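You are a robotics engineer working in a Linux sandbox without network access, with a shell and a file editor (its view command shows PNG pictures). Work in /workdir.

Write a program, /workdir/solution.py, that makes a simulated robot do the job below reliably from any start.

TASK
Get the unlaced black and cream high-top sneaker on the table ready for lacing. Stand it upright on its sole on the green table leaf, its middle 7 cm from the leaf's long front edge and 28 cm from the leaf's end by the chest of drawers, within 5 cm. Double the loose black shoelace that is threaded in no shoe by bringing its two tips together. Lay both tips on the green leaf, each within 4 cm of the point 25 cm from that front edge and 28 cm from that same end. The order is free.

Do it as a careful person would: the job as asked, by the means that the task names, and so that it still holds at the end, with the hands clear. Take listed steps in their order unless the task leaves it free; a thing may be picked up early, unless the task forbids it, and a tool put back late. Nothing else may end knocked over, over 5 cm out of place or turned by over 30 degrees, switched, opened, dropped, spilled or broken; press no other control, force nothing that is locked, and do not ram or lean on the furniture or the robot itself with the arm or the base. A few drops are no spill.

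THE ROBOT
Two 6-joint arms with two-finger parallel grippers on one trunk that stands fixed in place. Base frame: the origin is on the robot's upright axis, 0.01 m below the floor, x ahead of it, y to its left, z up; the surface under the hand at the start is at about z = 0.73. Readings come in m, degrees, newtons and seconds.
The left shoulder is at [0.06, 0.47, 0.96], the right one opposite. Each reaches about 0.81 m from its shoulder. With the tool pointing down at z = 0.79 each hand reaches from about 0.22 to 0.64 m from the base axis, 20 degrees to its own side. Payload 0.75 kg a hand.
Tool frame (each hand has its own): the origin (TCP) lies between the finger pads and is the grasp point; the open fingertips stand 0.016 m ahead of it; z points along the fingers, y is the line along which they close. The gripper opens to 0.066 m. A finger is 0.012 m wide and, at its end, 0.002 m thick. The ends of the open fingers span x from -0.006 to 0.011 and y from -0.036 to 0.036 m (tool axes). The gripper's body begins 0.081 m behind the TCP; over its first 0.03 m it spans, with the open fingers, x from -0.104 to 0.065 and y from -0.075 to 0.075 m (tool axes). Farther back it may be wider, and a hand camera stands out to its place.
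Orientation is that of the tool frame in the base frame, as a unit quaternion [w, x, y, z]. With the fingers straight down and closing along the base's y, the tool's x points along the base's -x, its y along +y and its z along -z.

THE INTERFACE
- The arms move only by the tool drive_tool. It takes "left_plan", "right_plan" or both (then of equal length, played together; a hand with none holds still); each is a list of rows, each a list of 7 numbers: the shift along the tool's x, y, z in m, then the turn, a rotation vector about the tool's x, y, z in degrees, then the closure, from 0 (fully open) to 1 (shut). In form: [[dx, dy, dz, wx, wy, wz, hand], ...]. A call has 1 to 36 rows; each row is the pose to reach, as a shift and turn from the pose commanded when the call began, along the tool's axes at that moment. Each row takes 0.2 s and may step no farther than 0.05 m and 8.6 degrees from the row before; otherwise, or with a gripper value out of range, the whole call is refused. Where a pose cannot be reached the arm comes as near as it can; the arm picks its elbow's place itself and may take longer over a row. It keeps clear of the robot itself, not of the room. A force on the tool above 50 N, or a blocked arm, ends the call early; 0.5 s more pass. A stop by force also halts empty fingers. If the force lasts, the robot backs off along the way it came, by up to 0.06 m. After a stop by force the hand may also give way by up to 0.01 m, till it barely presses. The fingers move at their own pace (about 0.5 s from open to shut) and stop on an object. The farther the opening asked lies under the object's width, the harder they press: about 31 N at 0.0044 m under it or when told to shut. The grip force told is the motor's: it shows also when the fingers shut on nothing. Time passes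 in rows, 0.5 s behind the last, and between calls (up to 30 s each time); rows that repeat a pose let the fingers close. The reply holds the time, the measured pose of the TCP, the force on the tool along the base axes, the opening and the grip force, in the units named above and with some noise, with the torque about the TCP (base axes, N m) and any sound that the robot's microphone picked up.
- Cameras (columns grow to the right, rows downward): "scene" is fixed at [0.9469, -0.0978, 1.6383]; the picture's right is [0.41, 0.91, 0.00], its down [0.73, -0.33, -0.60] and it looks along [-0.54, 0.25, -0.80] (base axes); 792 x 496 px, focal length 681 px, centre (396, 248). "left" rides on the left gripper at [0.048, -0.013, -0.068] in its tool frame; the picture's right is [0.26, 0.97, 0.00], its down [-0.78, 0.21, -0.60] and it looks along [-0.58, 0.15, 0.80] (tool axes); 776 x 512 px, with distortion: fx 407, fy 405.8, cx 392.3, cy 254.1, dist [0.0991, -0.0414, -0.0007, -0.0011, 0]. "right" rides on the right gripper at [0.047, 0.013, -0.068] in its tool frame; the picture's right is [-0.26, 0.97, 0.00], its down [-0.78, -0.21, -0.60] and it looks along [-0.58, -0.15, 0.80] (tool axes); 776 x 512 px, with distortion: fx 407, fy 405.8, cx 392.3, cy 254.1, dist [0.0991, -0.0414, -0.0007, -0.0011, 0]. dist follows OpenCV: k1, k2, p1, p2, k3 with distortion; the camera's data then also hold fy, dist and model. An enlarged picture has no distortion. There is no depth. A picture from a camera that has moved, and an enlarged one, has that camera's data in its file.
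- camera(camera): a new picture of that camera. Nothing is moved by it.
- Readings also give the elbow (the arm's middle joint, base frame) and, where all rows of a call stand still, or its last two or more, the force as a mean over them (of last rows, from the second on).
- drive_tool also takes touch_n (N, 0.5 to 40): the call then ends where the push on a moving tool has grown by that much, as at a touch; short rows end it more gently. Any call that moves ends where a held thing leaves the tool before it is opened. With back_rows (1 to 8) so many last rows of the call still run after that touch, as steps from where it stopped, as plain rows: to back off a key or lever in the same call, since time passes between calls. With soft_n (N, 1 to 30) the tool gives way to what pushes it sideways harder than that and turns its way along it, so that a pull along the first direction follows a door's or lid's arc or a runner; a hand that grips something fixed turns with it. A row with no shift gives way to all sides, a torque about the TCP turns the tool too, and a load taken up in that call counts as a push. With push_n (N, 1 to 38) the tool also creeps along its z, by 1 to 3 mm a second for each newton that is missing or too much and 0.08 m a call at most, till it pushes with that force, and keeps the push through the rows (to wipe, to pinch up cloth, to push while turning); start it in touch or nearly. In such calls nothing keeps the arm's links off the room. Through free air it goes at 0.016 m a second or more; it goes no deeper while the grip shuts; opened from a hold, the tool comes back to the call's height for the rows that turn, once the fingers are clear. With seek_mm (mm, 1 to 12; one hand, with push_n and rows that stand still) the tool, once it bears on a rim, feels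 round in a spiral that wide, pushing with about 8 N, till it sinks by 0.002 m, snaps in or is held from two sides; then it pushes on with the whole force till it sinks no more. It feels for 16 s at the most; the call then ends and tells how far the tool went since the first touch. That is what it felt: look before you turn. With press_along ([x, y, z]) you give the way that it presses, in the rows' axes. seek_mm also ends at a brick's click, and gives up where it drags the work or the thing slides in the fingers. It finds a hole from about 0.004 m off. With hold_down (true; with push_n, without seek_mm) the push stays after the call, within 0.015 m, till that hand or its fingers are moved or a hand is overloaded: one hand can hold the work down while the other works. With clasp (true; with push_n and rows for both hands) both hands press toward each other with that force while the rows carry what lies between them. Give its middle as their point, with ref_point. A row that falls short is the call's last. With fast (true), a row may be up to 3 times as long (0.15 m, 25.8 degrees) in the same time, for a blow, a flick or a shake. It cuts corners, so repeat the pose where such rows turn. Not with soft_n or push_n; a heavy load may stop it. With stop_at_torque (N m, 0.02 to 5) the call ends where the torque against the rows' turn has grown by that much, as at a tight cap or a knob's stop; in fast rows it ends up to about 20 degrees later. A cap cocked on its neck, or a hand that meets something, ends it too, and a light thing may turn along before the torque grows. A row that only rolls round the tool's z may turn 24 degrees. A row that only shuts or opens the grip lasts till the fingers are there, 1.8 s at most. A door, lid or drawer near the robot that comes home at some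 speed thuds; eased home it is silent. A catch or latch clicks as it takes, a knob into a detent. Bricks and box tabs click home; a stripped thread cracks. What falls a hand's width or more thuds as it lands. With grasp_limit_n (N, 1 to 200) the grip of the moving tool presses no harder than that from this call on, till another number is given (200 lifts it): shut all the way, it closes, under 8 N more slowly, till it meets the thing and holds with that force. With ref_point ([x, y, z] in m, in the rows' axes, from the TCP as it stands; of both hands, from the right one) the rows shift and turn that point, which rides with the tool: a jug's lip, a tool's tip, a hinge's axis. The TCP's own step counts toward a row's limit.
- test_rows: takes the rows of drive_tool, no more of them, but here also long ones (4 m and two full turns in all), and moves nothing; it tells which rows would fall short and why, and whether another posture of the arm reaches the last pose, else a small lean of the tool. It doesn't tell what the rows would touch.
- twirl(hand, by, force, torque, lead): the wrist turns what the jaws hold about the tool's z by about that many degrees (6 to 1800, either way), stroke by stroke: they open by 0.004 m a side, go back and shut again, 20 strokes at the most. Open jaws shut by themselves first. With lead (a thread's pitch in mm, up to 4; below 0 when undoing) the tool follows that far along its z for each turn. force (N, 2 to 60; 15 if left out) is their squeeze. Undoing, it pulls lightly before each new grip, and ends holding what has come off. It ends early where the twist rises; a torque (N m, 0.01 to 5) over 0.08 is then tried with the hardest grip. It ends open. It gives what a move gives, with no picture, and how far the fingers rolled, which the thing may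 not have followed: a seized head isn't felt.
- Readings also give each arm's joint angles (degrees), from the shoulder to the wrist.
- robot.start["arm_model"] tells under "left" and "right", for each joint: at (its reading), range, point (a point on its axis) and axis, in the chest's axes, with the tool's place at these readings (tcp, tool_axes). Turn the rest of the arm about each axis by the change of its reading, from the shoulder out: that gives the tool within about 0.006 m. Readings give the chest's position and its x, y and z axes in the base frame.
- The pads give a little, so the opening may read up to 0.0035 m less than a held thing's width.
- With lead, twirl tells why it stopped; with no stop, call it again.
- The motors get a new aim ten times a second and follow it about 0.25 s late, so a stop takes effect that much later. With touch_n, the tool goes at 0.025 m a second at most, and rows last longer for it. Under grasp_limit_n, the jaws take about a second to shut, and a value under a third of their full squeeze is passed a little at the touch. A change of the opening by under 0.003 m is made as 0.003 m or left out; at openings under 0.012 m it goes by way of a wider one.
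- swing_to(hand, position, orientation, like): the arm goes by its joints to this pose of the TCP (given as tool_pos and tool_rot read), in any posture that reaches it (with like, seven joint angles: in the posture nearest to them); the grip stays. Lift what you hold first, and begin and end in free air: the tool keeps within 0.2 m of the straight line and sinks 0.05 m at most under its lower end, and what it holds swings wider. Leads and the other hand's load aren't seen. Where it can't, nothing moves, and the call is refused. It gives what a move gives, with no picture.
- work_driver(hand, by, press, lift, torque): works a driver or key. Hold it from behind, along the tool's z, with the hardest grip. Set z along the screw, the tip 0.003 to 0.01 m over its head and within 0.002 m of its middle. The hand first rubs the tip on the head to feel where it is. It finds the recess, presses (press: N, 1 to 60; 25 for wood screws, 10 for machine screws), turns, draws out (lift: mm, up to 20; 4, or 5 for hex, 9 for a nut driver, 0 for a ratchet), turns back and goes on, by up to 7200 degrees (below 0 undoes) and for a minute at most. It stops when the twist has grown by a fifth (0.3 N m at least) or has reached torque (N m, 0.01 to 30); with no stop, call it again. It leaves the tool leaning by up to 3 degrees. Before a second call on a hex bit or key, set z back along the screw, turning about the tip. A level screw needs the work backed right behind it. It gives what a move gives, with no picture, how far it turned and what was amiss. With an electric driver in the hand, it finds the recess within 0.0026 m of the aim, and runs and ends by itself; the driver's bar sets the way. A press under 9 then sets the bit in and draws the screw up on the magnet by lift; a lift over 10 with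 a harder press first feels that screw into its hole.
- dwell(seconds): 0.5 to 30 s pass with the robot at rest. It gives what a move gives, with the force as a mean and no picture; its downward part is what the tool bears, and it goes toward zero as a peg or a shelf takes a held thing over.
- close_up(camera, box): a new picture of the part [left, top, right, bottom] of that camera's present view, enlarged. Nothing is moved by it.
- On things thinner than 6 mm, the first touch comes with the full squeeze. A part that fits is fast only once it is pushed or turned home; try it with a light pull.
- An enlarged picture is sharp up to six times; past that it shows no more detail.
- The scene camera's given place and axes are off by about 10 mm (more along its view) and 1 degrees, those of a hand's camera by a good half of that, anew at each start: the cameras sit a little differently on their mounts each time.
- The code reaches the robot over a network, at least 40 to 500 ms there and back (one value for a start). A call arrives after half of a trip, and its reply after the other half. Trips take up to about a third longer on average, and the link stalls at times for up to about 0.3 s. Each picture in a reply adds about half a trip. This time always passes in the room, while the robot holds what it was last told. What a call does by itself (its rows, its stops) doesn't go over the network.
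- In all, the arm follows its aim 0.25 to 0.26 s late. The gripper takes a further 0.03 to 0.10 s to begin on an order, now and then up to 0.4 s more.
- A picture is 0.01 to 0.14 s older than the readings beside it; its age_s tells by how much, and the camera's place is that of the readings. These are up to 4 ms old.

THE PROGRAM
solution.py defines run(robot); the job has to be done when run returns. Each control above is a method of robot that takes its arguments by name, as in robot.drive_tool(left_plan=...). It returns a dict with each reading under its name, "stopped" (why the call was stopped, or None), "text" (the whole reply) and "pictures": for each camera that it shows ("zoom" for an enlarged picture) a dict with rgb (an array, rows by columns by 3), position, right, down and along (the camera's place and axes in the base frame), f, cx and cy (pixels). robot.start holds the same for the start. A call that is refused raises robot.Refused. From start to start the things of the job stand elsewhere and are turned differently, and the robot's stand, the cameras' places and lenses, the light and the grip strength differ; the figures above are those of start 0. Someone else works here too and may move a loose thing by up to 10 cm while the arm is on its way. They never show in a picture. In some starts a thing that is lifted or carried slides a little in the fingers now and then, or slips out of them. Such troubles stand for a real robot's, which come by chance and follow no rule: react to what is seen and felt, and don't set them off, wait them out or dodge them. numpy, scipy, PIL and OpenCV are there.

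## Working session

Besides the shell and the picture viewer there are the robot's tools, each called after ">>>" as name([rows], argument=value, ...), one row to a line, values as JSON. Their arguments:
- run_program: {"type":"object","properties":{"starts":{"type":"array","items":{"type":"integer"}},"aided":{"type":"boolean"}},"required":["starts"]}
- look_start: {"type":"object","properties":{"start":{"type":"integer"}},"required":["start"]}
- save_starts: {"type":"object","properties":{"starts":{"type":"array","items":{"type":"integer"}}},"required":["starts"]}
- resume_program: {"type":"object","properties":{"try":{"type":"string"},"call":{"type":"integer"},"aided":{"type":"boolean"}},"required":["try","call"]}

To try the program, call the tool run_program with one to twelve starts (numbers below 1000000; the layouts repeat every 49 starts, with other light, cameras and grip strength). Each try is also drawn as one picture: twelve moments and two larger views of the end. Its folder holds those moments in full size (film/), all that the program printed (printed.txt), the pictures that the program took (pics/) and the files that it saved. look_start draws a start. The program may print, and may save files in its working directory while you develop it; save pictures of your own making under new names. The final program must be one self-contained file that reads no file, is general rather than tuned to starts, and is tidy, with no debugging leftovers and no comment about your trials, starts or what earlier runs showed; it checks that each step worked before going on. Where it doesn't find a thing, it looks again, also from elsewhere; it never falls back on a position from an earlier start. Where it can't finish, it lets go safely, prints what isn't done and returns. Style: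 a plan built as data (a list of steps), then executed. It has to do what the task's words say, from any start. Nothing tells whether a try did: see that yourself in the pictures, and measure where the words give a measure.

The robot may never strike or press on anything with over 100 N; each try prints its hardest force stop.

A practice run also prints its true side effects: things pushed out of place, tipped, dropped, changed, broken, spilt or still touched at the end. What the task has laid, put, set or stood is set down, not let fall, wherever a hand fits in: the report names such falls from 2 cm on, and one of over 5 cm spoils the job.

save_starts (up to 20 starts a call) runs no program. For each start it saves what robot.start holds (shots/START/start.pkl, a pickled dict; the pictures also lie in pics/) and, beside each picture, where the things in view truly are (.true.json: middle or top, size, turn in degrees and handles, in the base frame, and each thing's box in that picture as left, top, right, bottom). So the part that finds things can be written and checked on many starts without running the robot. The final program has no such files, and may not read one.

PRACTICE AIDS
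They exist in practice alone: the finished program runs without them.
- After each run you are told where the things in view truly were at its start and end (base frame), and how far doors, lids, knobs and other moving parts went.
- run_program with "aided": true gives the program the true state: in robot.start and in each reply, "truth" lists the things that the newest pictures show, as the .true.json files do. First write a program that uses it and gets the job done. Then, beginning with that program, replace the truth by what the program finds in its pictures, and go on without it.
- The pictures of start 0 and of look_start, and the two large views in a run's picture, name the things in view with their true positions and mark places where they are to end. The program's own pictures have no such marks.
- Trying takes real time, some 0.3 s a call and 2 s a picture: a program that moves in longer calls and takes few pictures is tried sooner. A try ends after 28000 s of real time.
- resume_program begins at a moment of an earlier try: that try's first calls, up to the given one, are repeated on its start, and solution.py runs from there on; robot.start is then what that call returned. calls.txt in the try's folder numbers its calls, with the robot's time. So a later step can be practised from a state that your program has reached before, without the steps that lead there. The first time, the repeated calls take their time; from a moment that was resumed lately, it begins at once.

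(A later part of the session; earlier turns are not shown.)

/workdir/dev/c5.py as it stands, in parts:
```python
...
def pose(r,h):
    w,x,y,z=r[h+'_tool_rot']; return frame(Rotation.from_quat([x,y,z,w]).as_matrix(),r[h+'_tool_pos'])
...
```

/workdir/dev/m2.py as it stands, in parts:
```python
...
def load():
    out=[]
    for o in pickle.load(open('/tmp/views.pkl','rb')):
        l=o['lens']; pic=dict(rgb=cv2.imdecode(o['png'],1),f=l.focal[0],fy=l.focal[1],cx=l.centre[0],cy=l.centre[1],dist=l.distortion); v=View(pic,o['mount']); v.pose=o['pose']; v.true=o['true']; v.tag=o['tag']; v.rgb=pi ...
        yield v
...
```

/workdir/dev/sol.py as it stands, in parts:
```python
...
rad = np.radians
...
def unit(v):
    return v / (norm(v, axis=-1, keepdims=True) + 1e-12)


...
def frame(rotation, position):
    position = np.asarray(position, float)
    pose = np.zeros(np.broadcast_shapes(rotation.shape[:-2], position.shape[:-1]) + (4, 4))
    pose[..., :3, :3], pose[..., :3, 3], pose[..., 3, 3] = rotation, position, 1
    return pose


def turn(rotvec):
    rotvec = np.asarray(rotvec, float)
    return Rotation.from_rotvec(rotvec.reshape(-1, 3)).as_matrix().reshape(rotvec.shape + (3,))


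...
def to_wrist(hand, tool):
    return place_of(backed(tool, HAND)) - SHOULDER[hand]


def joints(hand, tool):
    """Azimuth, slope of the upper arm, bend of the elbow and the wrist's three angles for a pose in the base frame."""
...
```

```bash
cd /workdir/dev; cat > c8.py <<'E'
from c5 import *
run=sys.argv[1]; log=pickle.load(open(f'/workdir/runs/{run}/log.pkl','rb'))
for rg in sys.argv[2:]:
    a,b=map(int,rg.split('-'))
    for k in range(a,b+1):
        n,kw,r=log[k]
        if n!='drive_tool': continue
        h=[x for x in kw if x.endswith('_plan')][0][:-5]; T=pose(r,h); F=np.array(r[h+'_force']); o=unit(to_wrist(h,T)*[1,1,0]); j=k-1
        while h+'_tool_pos' not in log[j][2]: j-=1
        T0=pose(log[j][2],h); row=np.array(kw[h+'_plan'][-1]); want=joints(h,T0@frame(turn(rad(row[3:6])),row[:3]))-joints(h,T0)
        print(k,len(kw[h+'_plan']),'d',np.degrees(want)[1:3],'q',np.degrees(joints(h,T)),f"z {T[2,3]*1000:.0f} Fr {F@o:.0f} Ft {F@np.cross([0,0,1],o):.0f} Fz {F[2]:.0f}",np.array(r[h+'_wrist_torque']),f"o{r[h+'_opening']*1000:.1f}",(r['stopped'] or '')[8:17],(r['stopped'] or '')[32:50])
E
python3 c8.py 021_start1 24-29 57-60; python3 c8.py 021_start48 25-28; python3 c8.py 021_start6 25-31
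```

```text
24 3 d [ 3.5 -3.9] q [  33.1   59.9   50.3  -23.    31.3 -127.4] z 861 Fr -27 Ft -0 Fz 2 [ 0.2 -0.3  0.1] o50.0  
25 4 d [ 3.9 -5. ] q [  32.8   64.    45.   -21.8   32.4 -128.8] z 848 Fr -29 Ft -0 Fz 2 [ 0.1 -0.3  0.2] o50.0  
26 3 d [0. 0.] q [  32.7   64.1   44.8  -21.4   32.3 -130. ] z 847 Fr -4 Ft 1 Fz 4 [-0.3  0.2  0. ] o22.1  
27 6 d [-5.3 -0.5] q [  32.5   63.8   44.4  -19.8   35.3 -131.9] z 847 Fr 13 Ft 1 Fz -19 [ 0.1 -0.9  0.1] o21.2  
28 5 d [-2.5  0.2] q [  32.6   63.8   44.5  -19.8   35.4 -132.8] z 847 Fr 19 Ft 1 Fz 3 [-0.1  0.5  0.1] o21.1 in row 4  he force on the to
29 2 d [1.7 0.6] q [  32.6   63.8   44.4  -20.    35.5 -132.5] z 847 Fr -29 Ft -1 Fz 10 [ 0.2 -0.3  0.2] o21.1  
57 4 d [ 3.5 -4.7] q [  34.    61.8   52.   -40.8   26.4 -108.8] z 850 Fr -26 Ft -1 Fz 4 [ 0.2 -0.2  0.2] o49.9  
58 3 d [0. 0.] q [  34.    61.9   51.7  -40.1   26.6 -110.3] z 849 Fr -15 Ft -0 Fz 6 [-0.1  0.   0.1] o21.6  
59 6 d [-5.3 -0.4] q [  33.9   61.3   52.   -37.3   28.2 -113.4] z 850 Fr 27 Ft 0 Fz -21 [ 0.1 -0.8  0.2] o21.4  
60 5 d [-2.3 -0.7] q [  34.2   61.2   51.4  -36.3   30.1 -114.9] z 851 Fr -2 Ft -1 Fz -2 [ 0.3 -0.6  0.2] o21.4 in row 5  he arm was blocked
25 3 d [ 3.2 -4. ] q [  42.2   62.3   50.4  -45.3   31.9 -111.5] z 852 Fr -24 Ft -0 Fz 4 [ 0.2 -0.2  0.3] o50.0  
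26 3 d [0. 0.] q [  42.1   62.3   50.3  -45.1   31.8 -111.8] z 853 Fr -6 Ft 2 Fz 4 [-0.4  0.2 -0.4] o20.0  
27 6 d [-5.3 -0.5] q [  42.    61.7   50.3  -41.7   33.7 -116. ] z 853 Fr 28 Ft 0 Fz -19 [ 0.2 -0.6  0.2] o19.6  
28 5 d [-2.4 -0.4] q [  42.1   61.7   50.4  -41.7   34.  -116.7] z 852 Fr -9 Ft 0 Fz -1 [ 0.1 -0.7  0.2] o19.6 in row 4  he force on the to
25 6 d [-5.3 -0.5] q [ 37.2  59.7  49.9  37.6  44.2 114.2] z 862 Fr 14 Ft 0 Fz -13 [ 0.5 -0.1 -0.2] o17.1  
26 2 d [-1.  -0.3] q [ 36.7  58.9  49.9  37.6  45.  114.4] z 870 Fr 2 Ft 1 Fz -14 [ 0.4 -0.2 -0.2] o17.1  
27 8 d [-3.2  6.5] q [37.8 55.5 55.9 43.3 50.8 99.5] z 873 Fr 26 Ft -0 Fz -11 [ 0.3 -0.1 -0.2] o17.1  
28 7 d [-1.7  3.3] q [38.6 53.6 59.1 45.2 59.7 86. ] z 874 Fr 24 Ft 0 Fz -12 [ 0.3  0.1 -0.3] o16.1  
29 13 d [-1.3  2.8] q [41.4 52.1 62.1 41.5 76.8 64.8] z 873 Fr 24 Ft 0 Fz -11 [ 0.1  0.1 -0.3] o15.6  
30 10 d [ 3.1 -2.5] q [45.4 52.1 60.5 32.2 93.2 46. ] z 880 Fr -19 Ft 1 Fz -3 [ 0.   0.1 -0.3] o15.6  
31 12 d [ 2.9 -3.7] q [ 51.1  54.9  56.9  19.2 105.1  25.9] z 874 Fr -19 Ft -0 Fz -4 [ 0.  -0.  -0.2] o15.6  
```

```bash
cd /workdir; ls; ls dev src runs | head -120; wc -l src/*.py; cat solution.py
```

```text
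dev
pics
runs
shots
solution.py
src
start0
dev:
__pycache__
atlas.py
build.py
c1.py
c2.py
c3.py
c4.py
c5.py
c6.py
c7.py
c8.py
carve.py
e1.py
e2.py
ed.py
exp.py
fingerfit.py
kin.py
m0.py
m1.py
m2.py
m3.py
m4.py
m5.py
out
rep.py
rig.py
shape.npy
sheet.py
show.py
sol.py
sol_old.py
src_v1
src_v2
stats.py
stub.py
t2.py
t3.py
t4.py
t5.py
t6.py
t7.py
t8.py
t_reg.py
truth.py
u1.py
u2.py
u3.py
u4.py
u5.py
u6.py
u7.py
u8.py
v1.py
v2.py
vis.py
wrap.py

runs:
002_start1
005_start0
006_start27
007_start0
007_start1
007_start17
007_start20
007_start28
007_start3
007_start33
007_start4
007_start40
007_start45
007_start6
007_start9
008_start0
009_start0
010_start0
011_start0
011_start1
011_start28
012_start0
013_start11
014_start0
014_start1
014_start11
014_start28
015_start1
015_start28
016_start28
017_start28
018_start28
019_start1
020_start1
020_start11
020_start20
020_start28
021_start1
021_start10
021_start12
021_start18
021_start20
021_start22
021_start28
021_start30
021_start41
021_start48
021_start5
021_start6

src:
p0_head.py
p1_pics.py
p2_things.py
p3_lace.py
p4_plan.py
p5_arm.py
p6_job.py
  202 src/p0_head.py
  244 src/p1_pics.py
  105 src/p2_things.py
  134 src/p3_lace.py
  190 src/p4_plan.py
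   90 src/p5_arm.py
  330 src/p6_job.py
 1295 total
import sys; sys.path.insert(0,'/workdir/dev')
from wrap import run
```

```bash
cd /workdir; cat src/p0_head.py src/p4*.py
```

```text
"""Stand the high-top sneaker on the green leaf and lay the loose lace's two tips together.

Poses are 4 x 4 matrices. Unless a name says otherwise they are in the leaf's frame: the origin is
the corner between its long front edge and its end by the chest of drawers, x runs away from the
front edge, y away from that end, and z up from its top. Everything is found with the hands' cameras.
"""
from collections import Counter, namedtuple
from contextlib import suppress
from itertools import cycle, product

import cv2
import numpy as np
from numpy.linalg import inv, norm
from scipy.optimize import minimize
from scipy.spatial.transform import Rotation

SHOE_GOAL = np.array([0.07, 0.28])
TIP_GOAL = np.array([0.25, 0.28])
HANDS = ("right", "left")
OPEN = 0.066
FINGERTIP = 0.016
rad = np.radians


class Setback(Exception):
    """A move that did not go as planned."""


# ---------------------------------------------------------------- geometry

def vec(*parts):
    return np.stack(np.broadcast_arrays(*parts), -1).astype(float)


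def unit(v):
    return v / (norm(v, axis=-1, keepdims=True) + 1e-12)


def wrap(angle):
    return (angle + np.pi) % (2 * np.pi) - np.pi


def grid(*axes):
    """All combinations of the values, as one flat array for each axis."""
    return [a.ravel() for a in np.meshgrid(*axes, indexing="ij")]


def frame(rotation, position):
    position = np.asarray(position, float)
    pose = np.zeros(np.broadcast_shapes(rotation.shape[:-2], position.shape[:-1]) + (4, 4))
    pose[..., :3, :3], pose[..., :3, 3], pose[..., 3, 3] = rotation, position, 1
    return pose


def turn(rotvec):
    rotvec = np.asarray(rotvec, float)
    return Rotation.from_rotvec(rotvec.reshape(-1, 3)).as_matrix().reshape(rotvec.shape + (3,))


def rotvec_of(pose):
    return Rotation.from_matrix(pose[..., :3, :3].reshape(-1, 3, 3)).as_rotvec().reshape(pose.shape[:-2] + (3,))


def about_y(angle):
    return turn(vec(0, angle, 0))


def about_z(angle):
    return turn(vec(0, 0, angle))


def planar(x, y, yaw, z=0):
    return frame(about_z(yaw), vec(x, y, z))


def yaw_of(pose):
    return np.arctan2(pose[..., 1, 0], pose[..., 0, 0])


def bearing(way):
    return np.arctan2(way[..., 1], way[..., 0])


def place_of(pose):
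    return pose[..., :3, 3]


def apart(first, second):
    return norm(place_of(first) - place_of(second), axis=-1)


def apply(pose, points):
    """Points (n x 3) in one pose or in each of many."""
    points = np.asarray(points, float)
    return points @ np.swapaxes(pose[..., :3, :3], -1, -2) + (pose[:3, 3] if pose.ndim == 2 else pose[..., None, :3, 3])


def shifted(pose, shift):
    return frame(pose[..., :3, :3], place_of(pose) + shift)


def raised(pose, height):
    return shifted(pose, vec(0, 0, height))


def backed(pose, way):
    """The tool drawn back along its fingers."""
    return shifted(pose, -way * pose[..., :3, 2])


def angle_between(first, second):
    return norm(rotvec_of(inv(first) @ second), axis=-1)


def blend(first, last, shares):
    """Poses on the straight way between two; the shares make a new first axis."""
    shares = np.reshape(shares, (-1,) + (1,) * (max(first.ndim, last.ndim) - 1))
    return frame(first[..., :3, :3] @ turn(shares * rotvec_of(inv(first) @ last)),
                 place_of(first) + shares * (place_of(last) - place_of(first)))


def pointing(yaw, tilt=0.0, towards=0.0):
    """Fingers down and turned by yaw, then tilted so that they point toward an azimuth."""
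    return turn(vec(tilt * np.sin(towards), -tilt * np.cos(towards), 0)) @ about_z(yaw) @ np.diag([-1.0, 1, -1])


def jacobian(function, x, step=1e-5):
    value = function(x)
    return value, np.array([(function(x + e) - value) / step for e in np.eye(len(x)) * step]).T


def polish(cost, x, steps):
    """Local minimum of a cost; the steps give the scale of each unknown."""
    simplex = np.vstack([np.zeros(len(x)), np.eye(len(x))])
    found = minimize(lambda d: cost(x + d * steps), simplex[0], method="Nelder-Mead",
                     options=dict(initial_simplex=simplex, xatol=0.03, fatol=np.inf))
    return x + found.x * steps


# ---------------------------------------------------------------- the arms' kinematics

SHOULDER = {"left": np.array([0.06, 0.47, 0.96]), "right": np.array([0.06, -0.47, 0.96])}
UPPER_ARM, FOREARM, HAND = 0.3059, 0.3, 0.2


def to_wrist(hand, tool):
    return place_of(backed(tool, HAND)) - SHOULDER[hand]


def joints(hand, tool):
    """Azimuth, slope of the upper arm, bend of the elbow and the wrist's three angles for a pose in the base frame."""
    wrist = to_wrist(hand, tool)
    span = norm(wrist, axis=-1)
    azimuth, slope = np.arctan2(wrist[..., 1], wrist[..., 0]), np.arccos(wrist[..., 2] / span)

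    def corner(near, far):
        return np.arccos(np.clip((near ** 2 + span ** 2 - far ** 2) / (2 * near * span), -1, 1))

    upper, fore = slope - corner(UPPER_ARM, FOREARM), slope + corner(FOREARM, UPPER_ARM)
    m = np.swapaxes(about_z(azimuth) @ about_y(fore), -1, -2) @ tool[..., :3, :3]
    return vec(azimuth, upper, fore - upper, np.arctan2(m[..., 1, 2], m[..., 0, 2]),
               np.arccos(np.clip(m[..., 2, 2], -1, 1)), np.arctan2(m[..., 2, 1], -m[..., 2, 0]))


def tool_at(hand, angles):
    azimuth, upper, elbow, twist, bend, roll = np.moveaxis(angles, -1, 0)
    upper_arm = about_z(azimuth) @ about_y(upper)
    forearm = upper_arm @ about_y(elbow)
    rotation = forearm @ about_z(twist) @ about_y(bend) @ about_z(roll)
    return frame(rotation, SHOULDER[hand] + (UPPER_ARM * upper_arm + FOREARM * forearm + HAND * rotation)[..., 2])


def swung(tool, shoulder, by):
    """The pose turned about the upright axis through a shoulder."""
    pivot = planar(*shoulder[:2], 0)
    return pivot @ planar(0, 0, by) @ inv(pivot) @ tool


def strain(angles, least_bend):
    """0 for an easy posture, rising near the joints' limits, infinite beyond them."""
    _, upper, elbow, twist, bend, roll = np.moveaxis(np.degrees(angles), -1, 0)
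    room = vec((79.5 - upper) / 6, (elbow - least_bend) / 14, (150 - elbow) / 15, (150 - abs(twist)) / 30,
               (bend - 6) / 12, (121 - bend) / 12, (168 - abs(roll)) / 20)
    return np.where(room.min(-1) < 0, np.inf, (np.clip(1 - room, 0, 1) ** 2).sum(-1))


def play(angles):
    """How far a joint's command has to run ahead before its friction gives way. The shoulder's grows with its load."""
    span = UPPER_ARM * np.sin(angles[1]) + FOREARM * np.sin(angles[1] + angles[2])
    return rad([0.15, 0.2 + 3.4 * span ** 2, 0.45, 0, 0, 0])


def joint_twists(hand, tool):
    """How the tool turns and shifts for a small error in each joint."""
    azimuth, upper, elbow, twist, _, _ = joints(hand, tool)
    forearm = about_z(azimuth) @ about_y(upper + elbow)
    wrist = place_of(backed(tool, HAND))
    axes = np.array([[0, 0, 1], forearm[:, 1], forearm[:, 1], forearm[:, 2], (forearm @ about_z(twist))[:, 1], tool[:3, 2]])
    pivots = np.array([SHOULDER[hand], SHOULDER[hand], wrist - FOREARM * forearm[:, 2], wrist, wrist, wrist])
    return np.c_[axes, np.cross(axes, place_of(tool) - pivots)]


# ---------------------------------------------------------------- planning

# The robot's own platform (base frame), and the room left to the things behind and beside the leaf.
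PLATFORM = ((-0.4, -0.65, 0.76), (0.175, 0.65, 0.835))
LOW_THINGS = [((0.5, -0.1, 0), (1, 1.3, 0.04)), ((0.34, 0.57, 0), (1, 1.3, 0.07))]
TALL_THINGS = [((0.62, -0.1, 0), (1, 1.3, 0.25)), ((0.25, 0.86, 0), (1, 1.3, 0.17)), ((0.35, -1, 0), (1, -0.15, 0.3))]
BODY = np.vstack([vec(*grid([-0.04, 0, 0.04], np.linspace(-0.075, 0.075, 5), [-0.081, -0.125])),
                  vec(*grid([-0.104, -0.07, 0.065], [-0.04, 0, 0.04], [-0.081, -0.125])),
                  vec(*grid([0.065], [-0.03, 0.03], [-0.06])), vec(*grid([-0.04, 0.04], [-0.04, 0.04], [-0.17, -0.22]))])
SOLE = np.vstack([vec(SHOE_X, side * SHOE_WIDTH, 0) for side in (-1, 1)])
PAD = np.array([0.003, 0, FINGERTIP])
CAMERA_AXIS = np.array([-0.59, 0, 0.8])
SHOE_OPENING, TIP_OPENING = 0.05, 0.03
SHOE_LIFT, TIP_LIFT = 0.03, 0.018
# The elbow's least bend (degrees). With the sneaker in a straighter arm, friction in shoulder and elbow reads as an overload.
FREE_BEND, LADEN_BEND = 20, 48
SHARES = np.linspace(0, 1, 13)
Carry = namedtuple("Carry", "cost hand path swing", defaults=[0])


def distance_to(boxes, points):
    """From the nearest of the points to the nearest of the boxes; below zero inside one."""
    gaps = [np.maximum(np.array(low) - points, points - np.array(high)) for low, high in boxes]
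    return np.min([norm(np.maximum(gap, 0), axis=-1) + np.minimum(gap.max(-1), 0) for gap in gaps], (0, -1))


def finger_points(opening, count=3):
    back, x, side = grid(np.linspace(0, 0.06, count), [-1, 1], [-1, 1])
    return vec(PAD[0] + x * (0.005 + 0.26 * back), side * (opening / 2 + 0.003 + 0.35 * back), FINGERTIP - back)


def clearance(tools, leaf, shoe, opening):
    """The least room between the hand and its surroundings. The fingers may touch the table."""
    body = apply(tools, BODY)
    whole = np.concatenate([body, apply(tools, finger_points(opening))], -2)
    rooms = [body[..., 2].min(-1), distance_to(LOW_THINGS, body), distance_to(TALL_THINGS, whole),
             distance_to([PLATFORM], apply(leaf, whole))]
    if shoe is not None:
        rooms.append(distance_to(SHOE_BOXES, apply(inv(shoe), whole)))
    return np.min(rooms, 0)


def crowding(room):
    return np.where(room < 0.004, np.inf, (np.clip(0.03 - room, 0, 1) / 0.015) ** 2)


def effort(hand, leaf, paths, least_bend=FREE_BEND):
    """The worst strain along paths (their first axis) of tool poses; infinite where the wrist would have to spin round."""
    angles = joints(hand, leaf @ paths)
    spins = (abs(np.diff(angles, axis=0)) > 1.5).any((0, -1))
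    return np.where(spins, np.inf, 4 * strain(angles, least_bend).max(0))


def within_reach(hand, reading):
    """The pose, drawn toward the shoulder if the arm would have to stretch out for it."""
    wrist = to_wrist(hand, reading)
    return shifted(reading, -unit(wrist) * max(norm(wrist) - 0.585, 0))


def rim_room(points):
    """From the nearest of the points (sneaker's frame) to the collar's wall."""
    plain = (points[..., :2] - COLLAR[:2, 3]) / RIM
    beside = (norm(plain, axis=-1) - 1) / norm(unit(plain) / RIM, axis=-1)
    return np.hypot(beside, np.maximum(points[..., 2] - 0.136, 0)).min(-1) - 0.008


def collar_grips():
    """Tool poses that pinch the wall of the collar, in the sneaker's frame, and how awkward each is."""
    around, tilt, lean, flip, depth = grid(rad(np.arange(-105, 106, 15)), rad(np.arange(-54, 55, 6)), rad([-16, -8, 0, 8, 16]),
                                           [0, np.pi], [0.026, 0.016])
    rim = apply(COLLAR, vec(-RIM[0] * np.cos(around), RIM[1] * np.sin(around), 0.139 + 0.009 * np.sin(around) ** 2))
    outward = np.arctan2(np.sin(around) / RIM[1], -np.cos(around) / RIM[0])
    rotation = about_z(outward) @ about_y(-rad(5) - lean) @ turn(vec(tilt, 0, 0)) @ pointing(flip - np.pi / 2)
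    grips = shifted(frame(rotation, rim), depth[:, None] * rotation[..., 2] - PAD[0] * rotation[..., 0])
    tight = np.clip(0.008 - rim_room(apply(grips, finger_points(SHOE_OPENING, 13))), 0, 1)
    return grips, ((tilt / rad(20)) ** 2 + (lean / rad(7)) ** 2 + 0.5 * (around / rad(90)) ** 2 + 3 * (depth < 0.02)
                   + (tight / 0.004) ** 2 + crowding(distance_to(SHOE_BOXES, apply(grips, BODY))))


def shoe_places(leaf, lace):
    """Places for the sneaker along the front edge, one for either way round, clear of the platform and the lace."""
    for heading in (-np.pi / 2, np.pi / 2):
        dx, dy, skew = grid(np.arange(-0.012, 0.037, 0.004), np.arange(-0.02, 0.021, 0.01), rad([-8, -4, 0, 4, 8]))
        poses = planar(SHOE_GOAL[0] + dx, SHOE_GOAL[1] + dy, heading + skew)
        room = apply(leaf @ poses, SOLE)[..., 0].min(-1) - PLATFORM[1][0]
        trodden = sample(lace, cells(apply(poses, FINE_SKIN.points[::3] * [1.03, 1.15, 0]))).mean(-1)
        cost = ((dx - 0.003) ** 2 + dy ** 2) / 0.02 ** 2 + (skew / rad(10)) ** 2 + (np.clip(0.018 - room, 0, 1) / 0.006) ** 2
        cost += 30 * np.sqrt(trodden)
        yield poses[cost.argmin()], cost.min()


def straight_ways(leaf, shoe, lace):
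    """Ways for the sneaker to its goal, or else to a place part way, and their costs."""
    halfway = [(planar(0.22, 0.28, yaw_of(shoe) + by), 40) for by in rad([-60, 0, 60]) if shoe[0, 3] > 0.26 or by]
    for (goal, cost), way_round, pivot, (begin, end) in product(
            [*shoe_places(leaf, lace), *halfway], (-1, 0, 1), (-0.1, 0, 0.08), ((0, 1), (0.2, 0.8), (0.4, 0.9), (0, 0.6))):
        by = wrap(yaw_of(goal) - yaw_of(shoe)) + 2 * np.pi * way_round
        if abs(by) < rad(215):
            centres = place_of(blend(shoe @ planar(pivot, 0, 0), goal @ planar(pivot, 0, 0), SHARES))
            yaws = yaw_of(shoe) + by * np.interp(SHARES, [begin, end], [0, 1])
            path = planar(centres[:, 0], centres[:, 1], yaws) @ planar(-pivot, 0, 0)
            yield path, cost + (by / rad(110)) ** 2 + 0.2 * (1 - end + begin), 0


def swings(leaf, shoe, hand):
    """Ways round one shoulder that bring a far sneaker nearer to the other; their costs and angles."""
    own, other = apply(inv(leaf), [SHOULDER[hand], SHOULDER[hand] * [1, -1, 1]])
    for by in rad(np.arange(8, 33, 4)) * np.sign(other[1] - own[1]):
        path = swung(shoe, own, by * SHARES)
        far = norm((place_of(path[-1] @ COLLAR) - other)[:2])
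        yield path, 16 + (max(far - 0.53, 0) / 0.03) ** 2 + (by / rad(25)) ** 2 + (max(0.16 - path[-1, 0, 3], 0) / 0.01) ** 2, by


def squeeze(leaf, path):
    """The cost of the sneaker's coming near the things behind the leaf or the platform on its way."""
    soles = apply(path, SOLE) + [0, 0, 0.02]
    behind, before = distance_to(LOW_THINGS, soles), apply(leaf, soles)[..., 0].min(-1) - PLATFORM[1][0]
    lack = max(min(behind[0], 0.02) - behind.min(), min(before[[0, -1]].min(), 0.03) - before.min(), -before[-1], 0)
    return (lack / 0.005) ** 2 if lack < 0.015 else np.inf


def plan_shoe(leaf, shoe, lace):
    """The best pinch of the collar together with the tool's way from there to where the sneaker is set down."""
    grips, awkward = collar_grips()
    straight, options = list(straight_ways(leaf, shoe, lace)), []
    for hand in HANDS:
        pinches = shoe @ grips
        askance = np.arccos(-pinches[:, 2, :3] @ CAMERA_AXIS)
        approach = awkward + (askance / rad(52)) ** 4 + effort(hand, leaf, np.array([pinches, backed(pinches, 0.055)]))
        for ways, bend in ((straight, LADEN_BEND), (swings(leaf, shoe, hand), FREE_BEND)):
            first = approach + effort(hand, leaf, pinches[None], bend)
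            chosen = [i for i in np.argsort(first)[:200] if np.isfinite(first[i])]
            for path, cost, swing in ways if chosen else []:
                cost += squeeze(leaf, path)
                if np.isfinite(cost):
                    tools = path[:, None] @ grips[chosen]
                    carried = tools if swing else np.concatenate([raised(tools, SHOE_LIFT), tools[-1:]])
                    costs = cost + approach[chosen] + effort(hand, leaf, carried, bend)
                    options += [Carry(costs[i], hand, tools[:, i], swing) for i in np.argsort(costs)[:4]]
    options = [option._replace(cost=option.cost + crowding(clearance(option.path, leaf, None, SHOE_OPENING).min()))
               for option in sorted(options, key=lambda option: option.cost)[:100]]
    return cheapest(options, "the sneaker is out of reach")


def cheapest(options, complaint):
    options = [option for option in options if np.isfinite(option.cost)]
    if not options:
        raise Setback(complaint)
    return min(options, key=lambda option: option.cost)


def on_pad(rotation, point):
    """The tool with the middle of its fingertips on a point of the table."""
    return frame(rotation, point - rotation @ PAD + vec(0, 0, 0.005 * abs(rotation[..., 2, 0])))


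def alike(tools, other):
    return (apart(tools, other) < 0.025) & (angle_between(other, tools) < rad(30))


def plan_tip(leaf, shoe, tip, goal, earlier=None):
    """The best pinch of an aglet together with the tool's way to its goal, or to where the other hand can take over.
    A pinch like that of the earlier plan is preferred."""
    options = []
    for hand, flip in product(HANDS, (0, np.pi)):
        def cost_of(tools, opening):
            return (effort(hand, leaf, np.array([tools, raised(tools, 0.03)]))
                    + crowding(clearance(tools, leaf, shoe, opening)))

        swivel, tilt, lean = grid(rad(np.arange(-45, 46, 15)), rad(np.arange(-40, 41, 8)), rad([-14, -7, 0, 7, 14]))
        picks = on_pad(about_z(yaw_of(tip) + swivel) @ turn(vec(lean, 0, 0)) @ about_y(tilt) @ pointing(flip),
                       apply(tip, [-0.002, 0, 0]))
        first = cost_of(picks, TIP_OPENING) + (swivel / rad(20)) ** 2 + (tilt / rad(22)) ** 2 + (lean / rad(7)) ** 2
        if earlier:
            first += 5 * ~(alike(picks, earlier.path[0]) & (hand == earlier.hand))
        if not np.isfinite(first.min()):
            continue
        outward = place_of(goal) - apply(inv(leaf), SHOULDER[hand])
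        skew, tilt, aside, short = grid(rad(np.arange(-90, 91, 15)), rad(np.arange(0, 43, 6)), rad([-25, 0, 25]), [0, 0.08])
        points = apply(goal, [-0.002, 0, 0]) - vec(0, short * np.sign(outward[1]), 0)
        lays = on_pad(pointing(yaw_of(goal) + skew + flip, tilt, bearing(outward) + aside), points)
        last = cost_of(lays, 0.012) + (tilt / rad(30)) ** 2 + (skew / rad(20)) ** 2 + 30 * (short > 0)
        i, j = grid(np.argsort(first)[:4], np.argsort(last)[:30])
        paths = blend(picks[i], lays[j], SHARES)
        carried = raised(paths, TIP_LIFT)
        costs = first[i] + last[j] + effort(hand, leaf, carried) + crowding(clearance(carried, leaf, shoe, 0).min(0))
        options.append(Carry(costs.min(), hand, paths[:, costs.argmin()]))
    return cheapest(options, "a lace tip is out of reach")
```

```bash
cd /workdir; cat src/p5*.py src/p6*.py
```

```text
# ---------------------------------------------------------------- moving

Pace = namedtuple("Pace", "shift turn joint")
BRISK, GENTLE, SLOW = Pace(0.035, rad(7), rad(7)), Pace(0.014, rad(5), rad(2.5)), Pace(0.007, rad(3), rad(1.5))
SHOULDER_SPRING = 155  # N m a radian
SHOE_WEIGHT = 5


class Arm:
    """One arm. Every move is reckoned from the pose that was last read, which takes out the sag as it goes."""

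    def __init__(self, robot, hand):
        self.robot, self.hand = robot, hand
        self.closure, self.grip_height, self.lead = 0.0, None, np.zeros(6)
        self.note(robot.start)
        self.first_picture = robot.start["pictures"][hand]
        self.mount = self.given_mount = inv(self.reading) @ camera_pose(self.first_picture)

    def note(self, reply):
        w, x, y, z = reply[self.hand + "_tool_rot"]
        self.reading = frame(Rotation.from_quat([x, y, z, w]).as_matrix(), reply[self.hand + "_tool_pos"])
        self.opening, self.force = reply[self.hand + "_opening"], np.array(reply[self.hand + "_force"])

    def send(self, rows):
        try:
            reply = self.robot.drive_tool(**{self.hand + "_plan": [[*map(float, row), self.closure] for row in rows]})
        except self.robot.Refused as refusal:
            raise Setback(f"a move of the {self.hand} hand was refused: {refusal}") from refusal
        self.note(reply)
        if reply["stopped"]:
            self.lead = np.zeros(6)
            raise Setback(f"the {self.hand} hand was stopped: {reply['stopped']}")

    def paced(self, targets, pace):
        """Poses through the targets, no farther apart than the pace allows."""
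        poses = [targets[0]]
        for first, last in zip(targets, targets[1:]):
            swing = abs(joints(self.hand, last) - joints(self.hand, first))[:3].max()
            steps = max(apart(first, last) / pace.shift, angle_between(first, last) / pace.turn, swing / pace.joint)
            poses += list(blend(first, last, np.linspace(0, 1, int(steps) + 2)[1:]))
        return np.array(poses)

    def command(self, aims, pace):
        """Move the command through the poses, of which the first is where it stands."""
        poses = self.paced(aims, pace)
        for first in range(0, len(poses) - 1, 20):
            steps = inv(poses[first]) @ poses[first + 1:first + 21]
            self.send(np.c_[place_of(steps), np.degrees(rotvec_of(steps))])

    def drive(self, readings, pace=BRISK, rest=0):
        """Pass through the poses (base frame, as they are to read), and rest for some rows at the last.
        A joint that turns round first gets its play taken up."""
        wanted = joints(self.hand, self.paced([self.reading, *readings], pace))
        aims = [wanted[0] + self.lead]
        for before, after in zip(wanted, wanted[1:]):
            lead = np.clip(self.lead + 4 * (after - before), -play(after), play(after))
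            aims += [before + lead] * int(abs(lead - self.lead).max() > rad(0.6)) + [after + lead]
            self.lead = lead
        self.command(tool_at(self.hand, np.array(aims + aims[-1:] * rest)), Pace(0.045, rad(8), rad(9)))

    def flex(self, height, weight):
        """Bring the hand to a height by the elbow alone. The shoulder stays where it is and is set to bear the weight."""
        for _ in range(3):
            angles, wrist = joints(self.hand, self.reading), to_wrist(self.hand, self.reading)
            unborne = np.cross(wrist, self.force + [0, 0, weight]) @ about_z(angles[0])[:, 1]
            eased = angles + self.lead + [0, unborne / SHOULDER_SPRING, 0, 0, 0, 0]
            bend = (self.reading[2, 3] - height) / (FOREARM * np.sin(angles[1] + angles[2]))
            first, level, last = tool_at(self.hand, np.array([angles + self.lead, eased, eased + [0, 0, bend, 0, 0, 0]]))
            self.lead = eased - angles
            self.command([first, shifted(level, to_wrist(self.hand, last) - to_wrist(self.hand, level))], SLOW._replace(joint=rad(1)))
            self.lead = np.clip(self.lead, -play(angles), play(angles))
            if abs(self.reading[2, 3] - height) < 0.004:
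                break

    def grip(self, opening):
        self.closure, self.grip_height = float(np.clip(1 - opening / OPEN, 0, 1)), self.reading[2, 3]
        self.send(np.zeros((3, 6)))

    def picture(self):
        """A picture, with the tool's reading at that moment."""
        picture = self.robot.camera(camera=self.hand)["pictures"][self.hand]
        return picture, camera_pose(picture) @ inv(self.given_mount)


def perch(hand, position, yaw, tilt, towards):
    """A pose in the base frame as given for the right hand, mirrored for the left."""
    side = 1 if hand == "right" else -1
    return frame(pointing(side * rad(yaw), rad(tilt), side * rad(towards)), np.array(position) * [1, side, 1])


# ---------------------------------------------------------------- the job

PARK = ((0.33, -0.36, 1.15), -135, 35, 25)
OUTLOOKS = [[((0.36, -0.13, 1.17), -115, 38, 45), ((0.42, -0.08, 1.17), -115, 52, 45)],
            [((0.42, -0.26, 1.13), -150, 30, 25), ((0.3, -0.15, 1.15), 0, 0, 0)],
            [((0.46, -0.16, 1.05), -80, 35, 50), ((0.44, -0.3, 1.05), -170, 20, 20)]]


class Job:
    def __init__(self, robot):
        self.arms = {hand: Arm(robot, hand) for hand in HANDS}
        self.atlas = self.shoe = None
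        self.lace = np.zeros(AREA_POINTS.shape[:2], np.float32)
        self.leads, self.laid, self.checked = [], [], False
        self.other_outlooks = cycle(OUTLOOKS[1:])

    # ---- moves

    def tool(self, arm):
        return self.atlas.true(arm.hand, arm.reading)

    def travel(self, arm, reading):
        """Through free air to a pose (base frame), no higher than it takes to stay clear of everything."""
        leaf = self.atlas.leaf if self.atlas else planar(0, 0, 0, 0.73)
        for height in (0, 0.08, 0.14, 0.2, 0.26) if self.shoe is not None else (0.28,):
            ends = np.array([within_reach(arm.hand, raised(pose, max(leaf[2, 3] + height - pose[2, 3], 0)))
                             for pose in (arm.reading, reading)])
            first, last = joints(arm.hand, ends)
            way = tool_at(arm.hand, np.linspace(first, last, 2 + int(abs(last - first).max() / rad(12))))
            tools = inv(leaf) @ way
            room = np.minimum(clearance(tools, leaf, self.shoe, arm.opening), tools[:, 2, 3] - FINGERTIP)
            if room.min() > min(0.04, room[0] - 0.003, room[-1] - 0.003):
                break
        arm.drive([*way, reading], rest=2)

    def park(self, arm):
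        if apart(arm.reading, perch(arm.hand, *PARK)) > 0.04:
            self.travel(arm, perch(arm.hand, *PARK))

    def take_turn(self, hand):
        """The arm that is to work, once the other is out of its way."""
        for other in HANDS:
            if other != hand:
                self.park(self.arms[other])
        return self.arms[hand]

    def hover(self, arm, tool):
        self.travel(arm, within_reach(arm.hand, self.atlas.reading(arm.hand, tool)))

    def reach(self, arm, tool, pace=GENTLE, slack=0.003, tries=3):
        """Straight to a pose, with corrections until the arm has got there."""
        reading = self.atlas.reading(arm.hand, tool)
        for _ in range(tries):
            arm.drive([reading], pace)
            if apart(arm.reading, reading) < slack:
                break

    def touch_down(self, arm, tool):
        """Sink step by step to a pose and on from there, until something bears the hand so that it stays behind."""
        aim, behind = self.atlas.reading(arm.hand, tool), 0
        while aim[2, 3] - arm.reading[2, 3] < 0.025:
            before, step = arm.reading[2, 3], np.clip(0.6 * (arm.reading[2, 3] - aim[2, 3]), 0.005, 0.012)
            arm.drive([raised(aim, before - step - aim[2, 3])], SLOW)
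            sunk = before - arm.reading[2, 3]
            behind = behind + step - sunk if sunk < 0.6 * step else 0
            if behind > (0.007 if arm.reading[2, 3] - aim[2, 3] < 0.008 else 0.018):
                return
        raise Setback("the table was not felt")

    def withdraw(self, arm, way):
        for _ in range(2):
            start = arm.reading
            arm.drive([within_reach(arm.hand, raised(backed(start, 0.7 * way), 0.3 * way))], GENTLE)
            way -= apart(start, arm.reading)
            if way < 0.02:
                break

    def carry(self, arm, path, lift, holds):
        """Lift what is pinched a little and take it along the path, feeling after every stretch that it is still there.
        The lift comes from the shoulder alone, which so takes up the load before the way begins."""
        outward = unit(to_wrist(arm.hand, arm.reading))
        top = shifted(arm.reading, lift * (np.array([0, 0, 1]) - outward[2] * outward))
        for _ in range(3):
            if top[2, 3] - arm.reading[2, 3] > 0.2 * lift:
                arm.drive([top], SLOW)
        for stretch in np.split(raised(path[1:], lift), [1, 2, 4, 6, 8, 10]):
            if not holds():
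                raise Setback("it slipped out of the fingers")
            stretched = joints(arm.hand, arm.reading)[2] < rad(62)
            arm.drive([self.atlas.reading(arm.hand, tool) for tool in stretch], SLOW if stretched else GENTLE)

    def swing(self, arm, by):
        """Lift the sneaker, take it round the shoulder and set it down, with the arm stretched out all the while."""
        arm.flex(arm.grip_height + SHOE_LIFT, SHOE_WEIGHT)
        arm.drive(swung(arm.reading, SHOULDER[arm.hand], by * SHARES[1:]), GENTLE)
        arm.flex(arm.grip_height - 0.003, 0)

    def let_go(self):
        """After a setback: set down whatever is held, open, and rise clear of it."""
        for arm in self.arms.values():
            if arm.closure == 1:
                with suppress(Setback):
                    if arm.opening > 0.0007:
                        self.touch_down(arm, raised(self.tool(arm), arm.grip_height - arm.reading[2, 3]))
                with suppress(Setback):
                    arm.grip(SHOE_OPENING if arm.opening > 0.006 else 0.015)
            if arm.closure:
                with suppress(Setback):
                    self.withdraw(arm, 0.09)
                    arm.grip(OPEN)

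    # ---- looks

    def look(self, arm):
        picture, reading = arm.picture()
        view = View(picture, arm.mount, arm.opening)
        view.pose = self.atlas.learn_borders(Atlas.locator(arm.hand, reading), arm.mount, *border_rays(view))() @ arm.mount
        return view

    def outlooks(self, wider):
        """Each arm in turn at its places high over the table; a wider search looks from elsewhere as well."""
        places = OUTLOOKS[0] + (next(self.other_outlooks) if wider else [])
        for hand in sorted(HANDS, key=lambda hand: -apart(self.arms[hand].reading, perch(hand, *PARK))):
            arm = self.take_turn(hand)
            for place in places:
                self.travel(arm, perch(hand, *place))
                yield arm

    def take_stock(self, views):
        """Find the sneaker, the lace and whatever may be a tip of it in views from high up."""
        shoe, fit, seen = find_shoe(views, np.arange(0.04, 0.56, 0.02), np.arange(0, 0.52, 0.02), rad(np.arange(0, 360, 15)))
        self.shoe = shoe if fit > 0.55 and seen > 0.05 else None
        inks = [ink_map(view, self.shoe) for view in views]
        self.lace = (np.sum([strands(ink) > 0.5 for ink in inks], 0) > 0).astype(np.float32)
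        self.laid = [tip for tip in self.laid if any(still_black(ink, tip) for ink in inks)]
        found = sorted((tip for ink in inks for tip in find_tips(ink)), key=lambda tip: -tip.score)
        leads = []
        while found:
            near = [tip for tip in found if apart(tip.pose, found[0].pose) < 0.04]
            found = [tip for tip in found if apart(tip.pose, near[0].pose) >= 0.04]
            leads.append(near[0]._replace(score=sum(tip.score * min(len(tip.course) / 12, 1) for tip in near)))
        self.leads = sorted((tip for tip in leads if tip.score > 0.2), key=lambda tip: -tip.score)[:4]

    def overview(self, wider=False):
        self.take_stock([self.look(arm) for arm in self.outlooks(wider)])

    def survey(self):
        """Find the leaf, and learn from it how the cameras and the joints are off."""
        for arm in self.arms.values():
            arm.drive([within_reach(arm.hand, raised(arm.reading, max(1.08 - arm.reading[2, 3], 0)))])
        for wider in (False, True):
            shots = [(arm, *arm.picture()) for arm in self.outlooks(wider)]
            for arm in self.arms.values():
                arm.mount = fit_mount([arm.first_picture] + [picture for who, picture, _ in shots if who is arm], arm.given_mount)
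            views = [View(picture, arm.mount) for arm, picture, _ in shots]
            borders = [border_rays(view) for view in views]
            leaf = rough_leaf([reading @ arm.mount for arm, _, reading in shots], borders)
            if leaf is not None:
                break
        else:
            raise Setback("the green leaf is not in sight")
        self.atlas = Atlas(leaf)
        tools = [self.atlas.learn_borders(Atlas.locator(arm.hand, reading), arm.mount, *rays)
                 for (arm, _, reading), rays in zip(shots, borders)]
        for view, tool, (arm, _, _) in zip(views, tools, shots):
            view.pose = tool() @ arm.mount
        self.take_stock(views)

    def check_shoe(self, arm):
        """Look at the sneaker from close by, since it may have been moved. Gives how far its collar is from where it was."""
        x, y, yaw = *self.shoe[:2, 3], yaw_of(self.shoe)
        shoe, fit, seen = find_shoe([self.look(arm)], x + np.linspace(-0.03, 0.03, 7), y + np.linspace(-0.03, 0.03, 7),
                                    yaw + rad(np.linspace(-15, 15, 7)), self.shoe)
        moved = apart(shoe @ COLLAR, self.shoe @ COLLAR)
        if fit < 0.6 or seen < 0.03 or moved > 0.03:
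            self.shoe = None
            raise Setback("the sneaker is not where it was")
        self.shoe = shoe
        return moved

    def close_tips(self, arm):
        """The table's ink and the clear tips in a look from close by."""
        ink = ink_map(self.look(arm), self.shoe)
        return ink, [tip for tip in find_tips(ink) if tip.score > 0.35]

    # ---- the sneaker

    def stand_shoe(self):
        self.checked = False
        for wider in (False, True):
            if self.shoe is None:
                self.overview(wider)
        if self.shoe is None:
            raise Setback("the sneaker is not to be seen upright on the table")
        if self.shoe_stands():
            return
        for _ in range(2):
            plan = plan_shoe(self.atlas.leaf, self.shoe, self.lace)
            arm, grip = self.take_turn(plan.hand), inv(self.shoe) @ plan.path[0]
            self.hover(arm, backed(plan.path[0], 0.14))
            if self.check_shoe(arm) < 0.015:
                break
        self.reach(arm, backed(self.shoe @ grip, 0.07), slack=0.01)
        self.check_shoe(arm)
        arm.grip(SHOE_OPENING)
        self.reach(arm, backed(self.shoe @ grip, 0.05), slack=0.005, tries=2)
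        for way in (0.035, 0.017, 0):
            self.reach(arm, backed(self.shoe @ grip, way), SLOW, slack=0.007, tries=2)
            if apart(self.tool(arm), backed(self.shoe @ grip, way)) > 0.012:
                self.shoe = None
                raise Setback("a finger did not get into the sneaker")
        self.shoe = None
        arm.grip(0)
        if not 0.005 < arm.opening < 0.038:
            raise Setback("the collar is not between the fingers")
        if plan.swing:
            self.swing(arm, plan.swing)
        else:
            pinch = self.tool(arm)
            self.carry(arm, plan.path, SHOE_LIFT, lambda: arm.opening > 0.004)
            self.touch_down(arm, raised(plan.path[-1], pinch[2, 3] - plan.path[-1, 2, 3]))
        arm.grip(SHOE_OPENING)
        self.withdraw(arm, 0.09)
        arm.grip(OPEN)
        self.overview()

    def shoe_stands(self):
        return self.shoe is not None and norm(self.shoe[:2, 3] - SHOE_GOAL) < 0.04 and self.shoe[0, 3] > 0.052

    # ---- the lace

    def is_laid(self, tip):
        return any(apart(tip.pose, other.pose) < 0.01 for other in self.laid)

    def home_in(self, tip):
        """Bring a hand over what may be a tip until it lies as expected. Gives it and the plan for it, or None if it is no tip."""
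        for height in (0.1, 0.1, 0.1, 0.05, 0.05):
            plan = plan_tip(self.atlas.leaf, self.shoe, tip.pose, goal_for(tip, self.laid).pose)
            arm = self.take_turn(plan.hand)
            self.hover(arm, backed(plan.path[0], height))
            seen = [other for other in self.close_tips(arm)[1] if not self.is_laid(other)]
            if not seen:
                return None
            tip = min(seen, key=lambda other: apart(other.pose, tip.pose))
            better = plan_tip(self.atlas.leaf, self.shoe, tip.pose, goal_for(tip, self.laid).pose, plan)
            if better.hand == plan.hand and alike(better.path[0], plan.path[0]):
                return tip, better
        return None

    def next_tip(self):
        for wider in (None, False, True):
            if wider is not None:
                self.overview(wider)
            while self.leads:
                lead = self.leads.pop(0)
                found = None if self.is_laid(lead) else self.home_in(lead)
                if found:
                    return found
        raise Setback("no further lace tip is to be seen")

    def lay_tip(self):
        self.checked = False
        tip, plan = self.next_tip()
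        arm, goal = self.arms[plan.hand], goal_for(tip, self.laid)
        self.leads = [tip] + [lead for lead in self.leads if apart(lead.pose, tip.pose) > 0.04]
        arm.grip(TIP_OPENING)
        self.reach(arm, raised(plan.path[0], 0.025))
        self.touch_down(arm, plan.path[0])
        self.atlas.learn(Atlas.locator(arm.hand, arm.reading),
                         lambda tool: np.array([apply(tool, finger_points(TIP_OPENING))[:, 2].min() / 0.002]))
        arm.grip(0)
        if not 0.0007 < arm.opening < 0.005:
            raise Setback("the aglet is not between the fingers")
        self.leads.pop(0)
        self.carry(arm, blend(self.tool(arm), plan.path[-1], SHARES), TIP_LIFT, lambda: arm.opening > 0.0005)
        self.touch_down(arm, plan.path[-1])
        arm.grip(0.012)
        self.withdraw(arm, 0.09)
        arm.grip(OPEN)
        self.sort_tips(*self.close_tips(arm), self.laid + [goal])

    def sort_tips(self, ink, seen, expected):
        """Note which of the tips at the goal may stay; the others are to be moved. Tips that touch do not show as free ends."""
        for tip in seen[:len(expected)]:
            expected.pop(np.argmin([norm(tip.course[:5] - other.course[:5]) for other in expected]))
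        tips = sorted(seen + [tip for tip in expected if still_black(ink, tip)], key=lambda tip: norm(tip.pose[:2, 3] - TIP_GOAL))
        self.laid = [tip for tip in tips[:2] if norm(tip.pose[:2, 3] - TIP_GOAL) < 0.026 and apart(tip.pose, tips[0].pose) < 0.032]
        self.leads = [tip for tip in seen if not self.is_laid(tip)] + self.leads

    # ---- the end

    def check_all(self):
        self.overview()
        self.checked = True

    def clear_hands(self):
        for arm in self.arms.values():
            self.park(arm)

    def hands_clear(self):
        return all(apart(arm.reading, perch(hand, *PARK)) < 0.05 for hand, arm in self.arms.items())


Step = namedtuple("Step", "name act done tries")
PLAN = [
    Step("find the green leaf", Job.survey, lambda job: job.atlas is not None, 2),
    Step("stand the sneaker at its place", Job.stand_shoe, Job.shoe_stands, 8),
    Step("lay one lace tip at its place", Job.lay_tip, lambda job: len(job.laid) >= 1, 7),
    Step("lay the other tip beside it", Job.lay_tip, lambda job: len(job.laid) == 2, 7),
    Step("see that everything is still in place", Job.check_all, lambda job: job.checked, 4),
    Step("take the hands clear", Job.clear_hands, Job.hands_clear, 3),
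]


def run(robot):
    """Always work on the first step that does not hold, so that what has come undone is done again."""
    job, tried = Job(robot), Counter()
    while True:
        undone = [step for step in PLAN if not step.done(job)]
        if not undone or tried[undone[0].name] == undone[0].tries:
            break
        tried[undone[0].name] += 1
        try:
            undone[0].act(job)
        except Setback as setback:
            print(f"{undone[0].name}: {setback}")
            job.let_go()
    with suppress(Setback):
        job.clear_hands()
    print("Not done: " + "; ".join(step.name for step in undone) if undone else "Done.")
```

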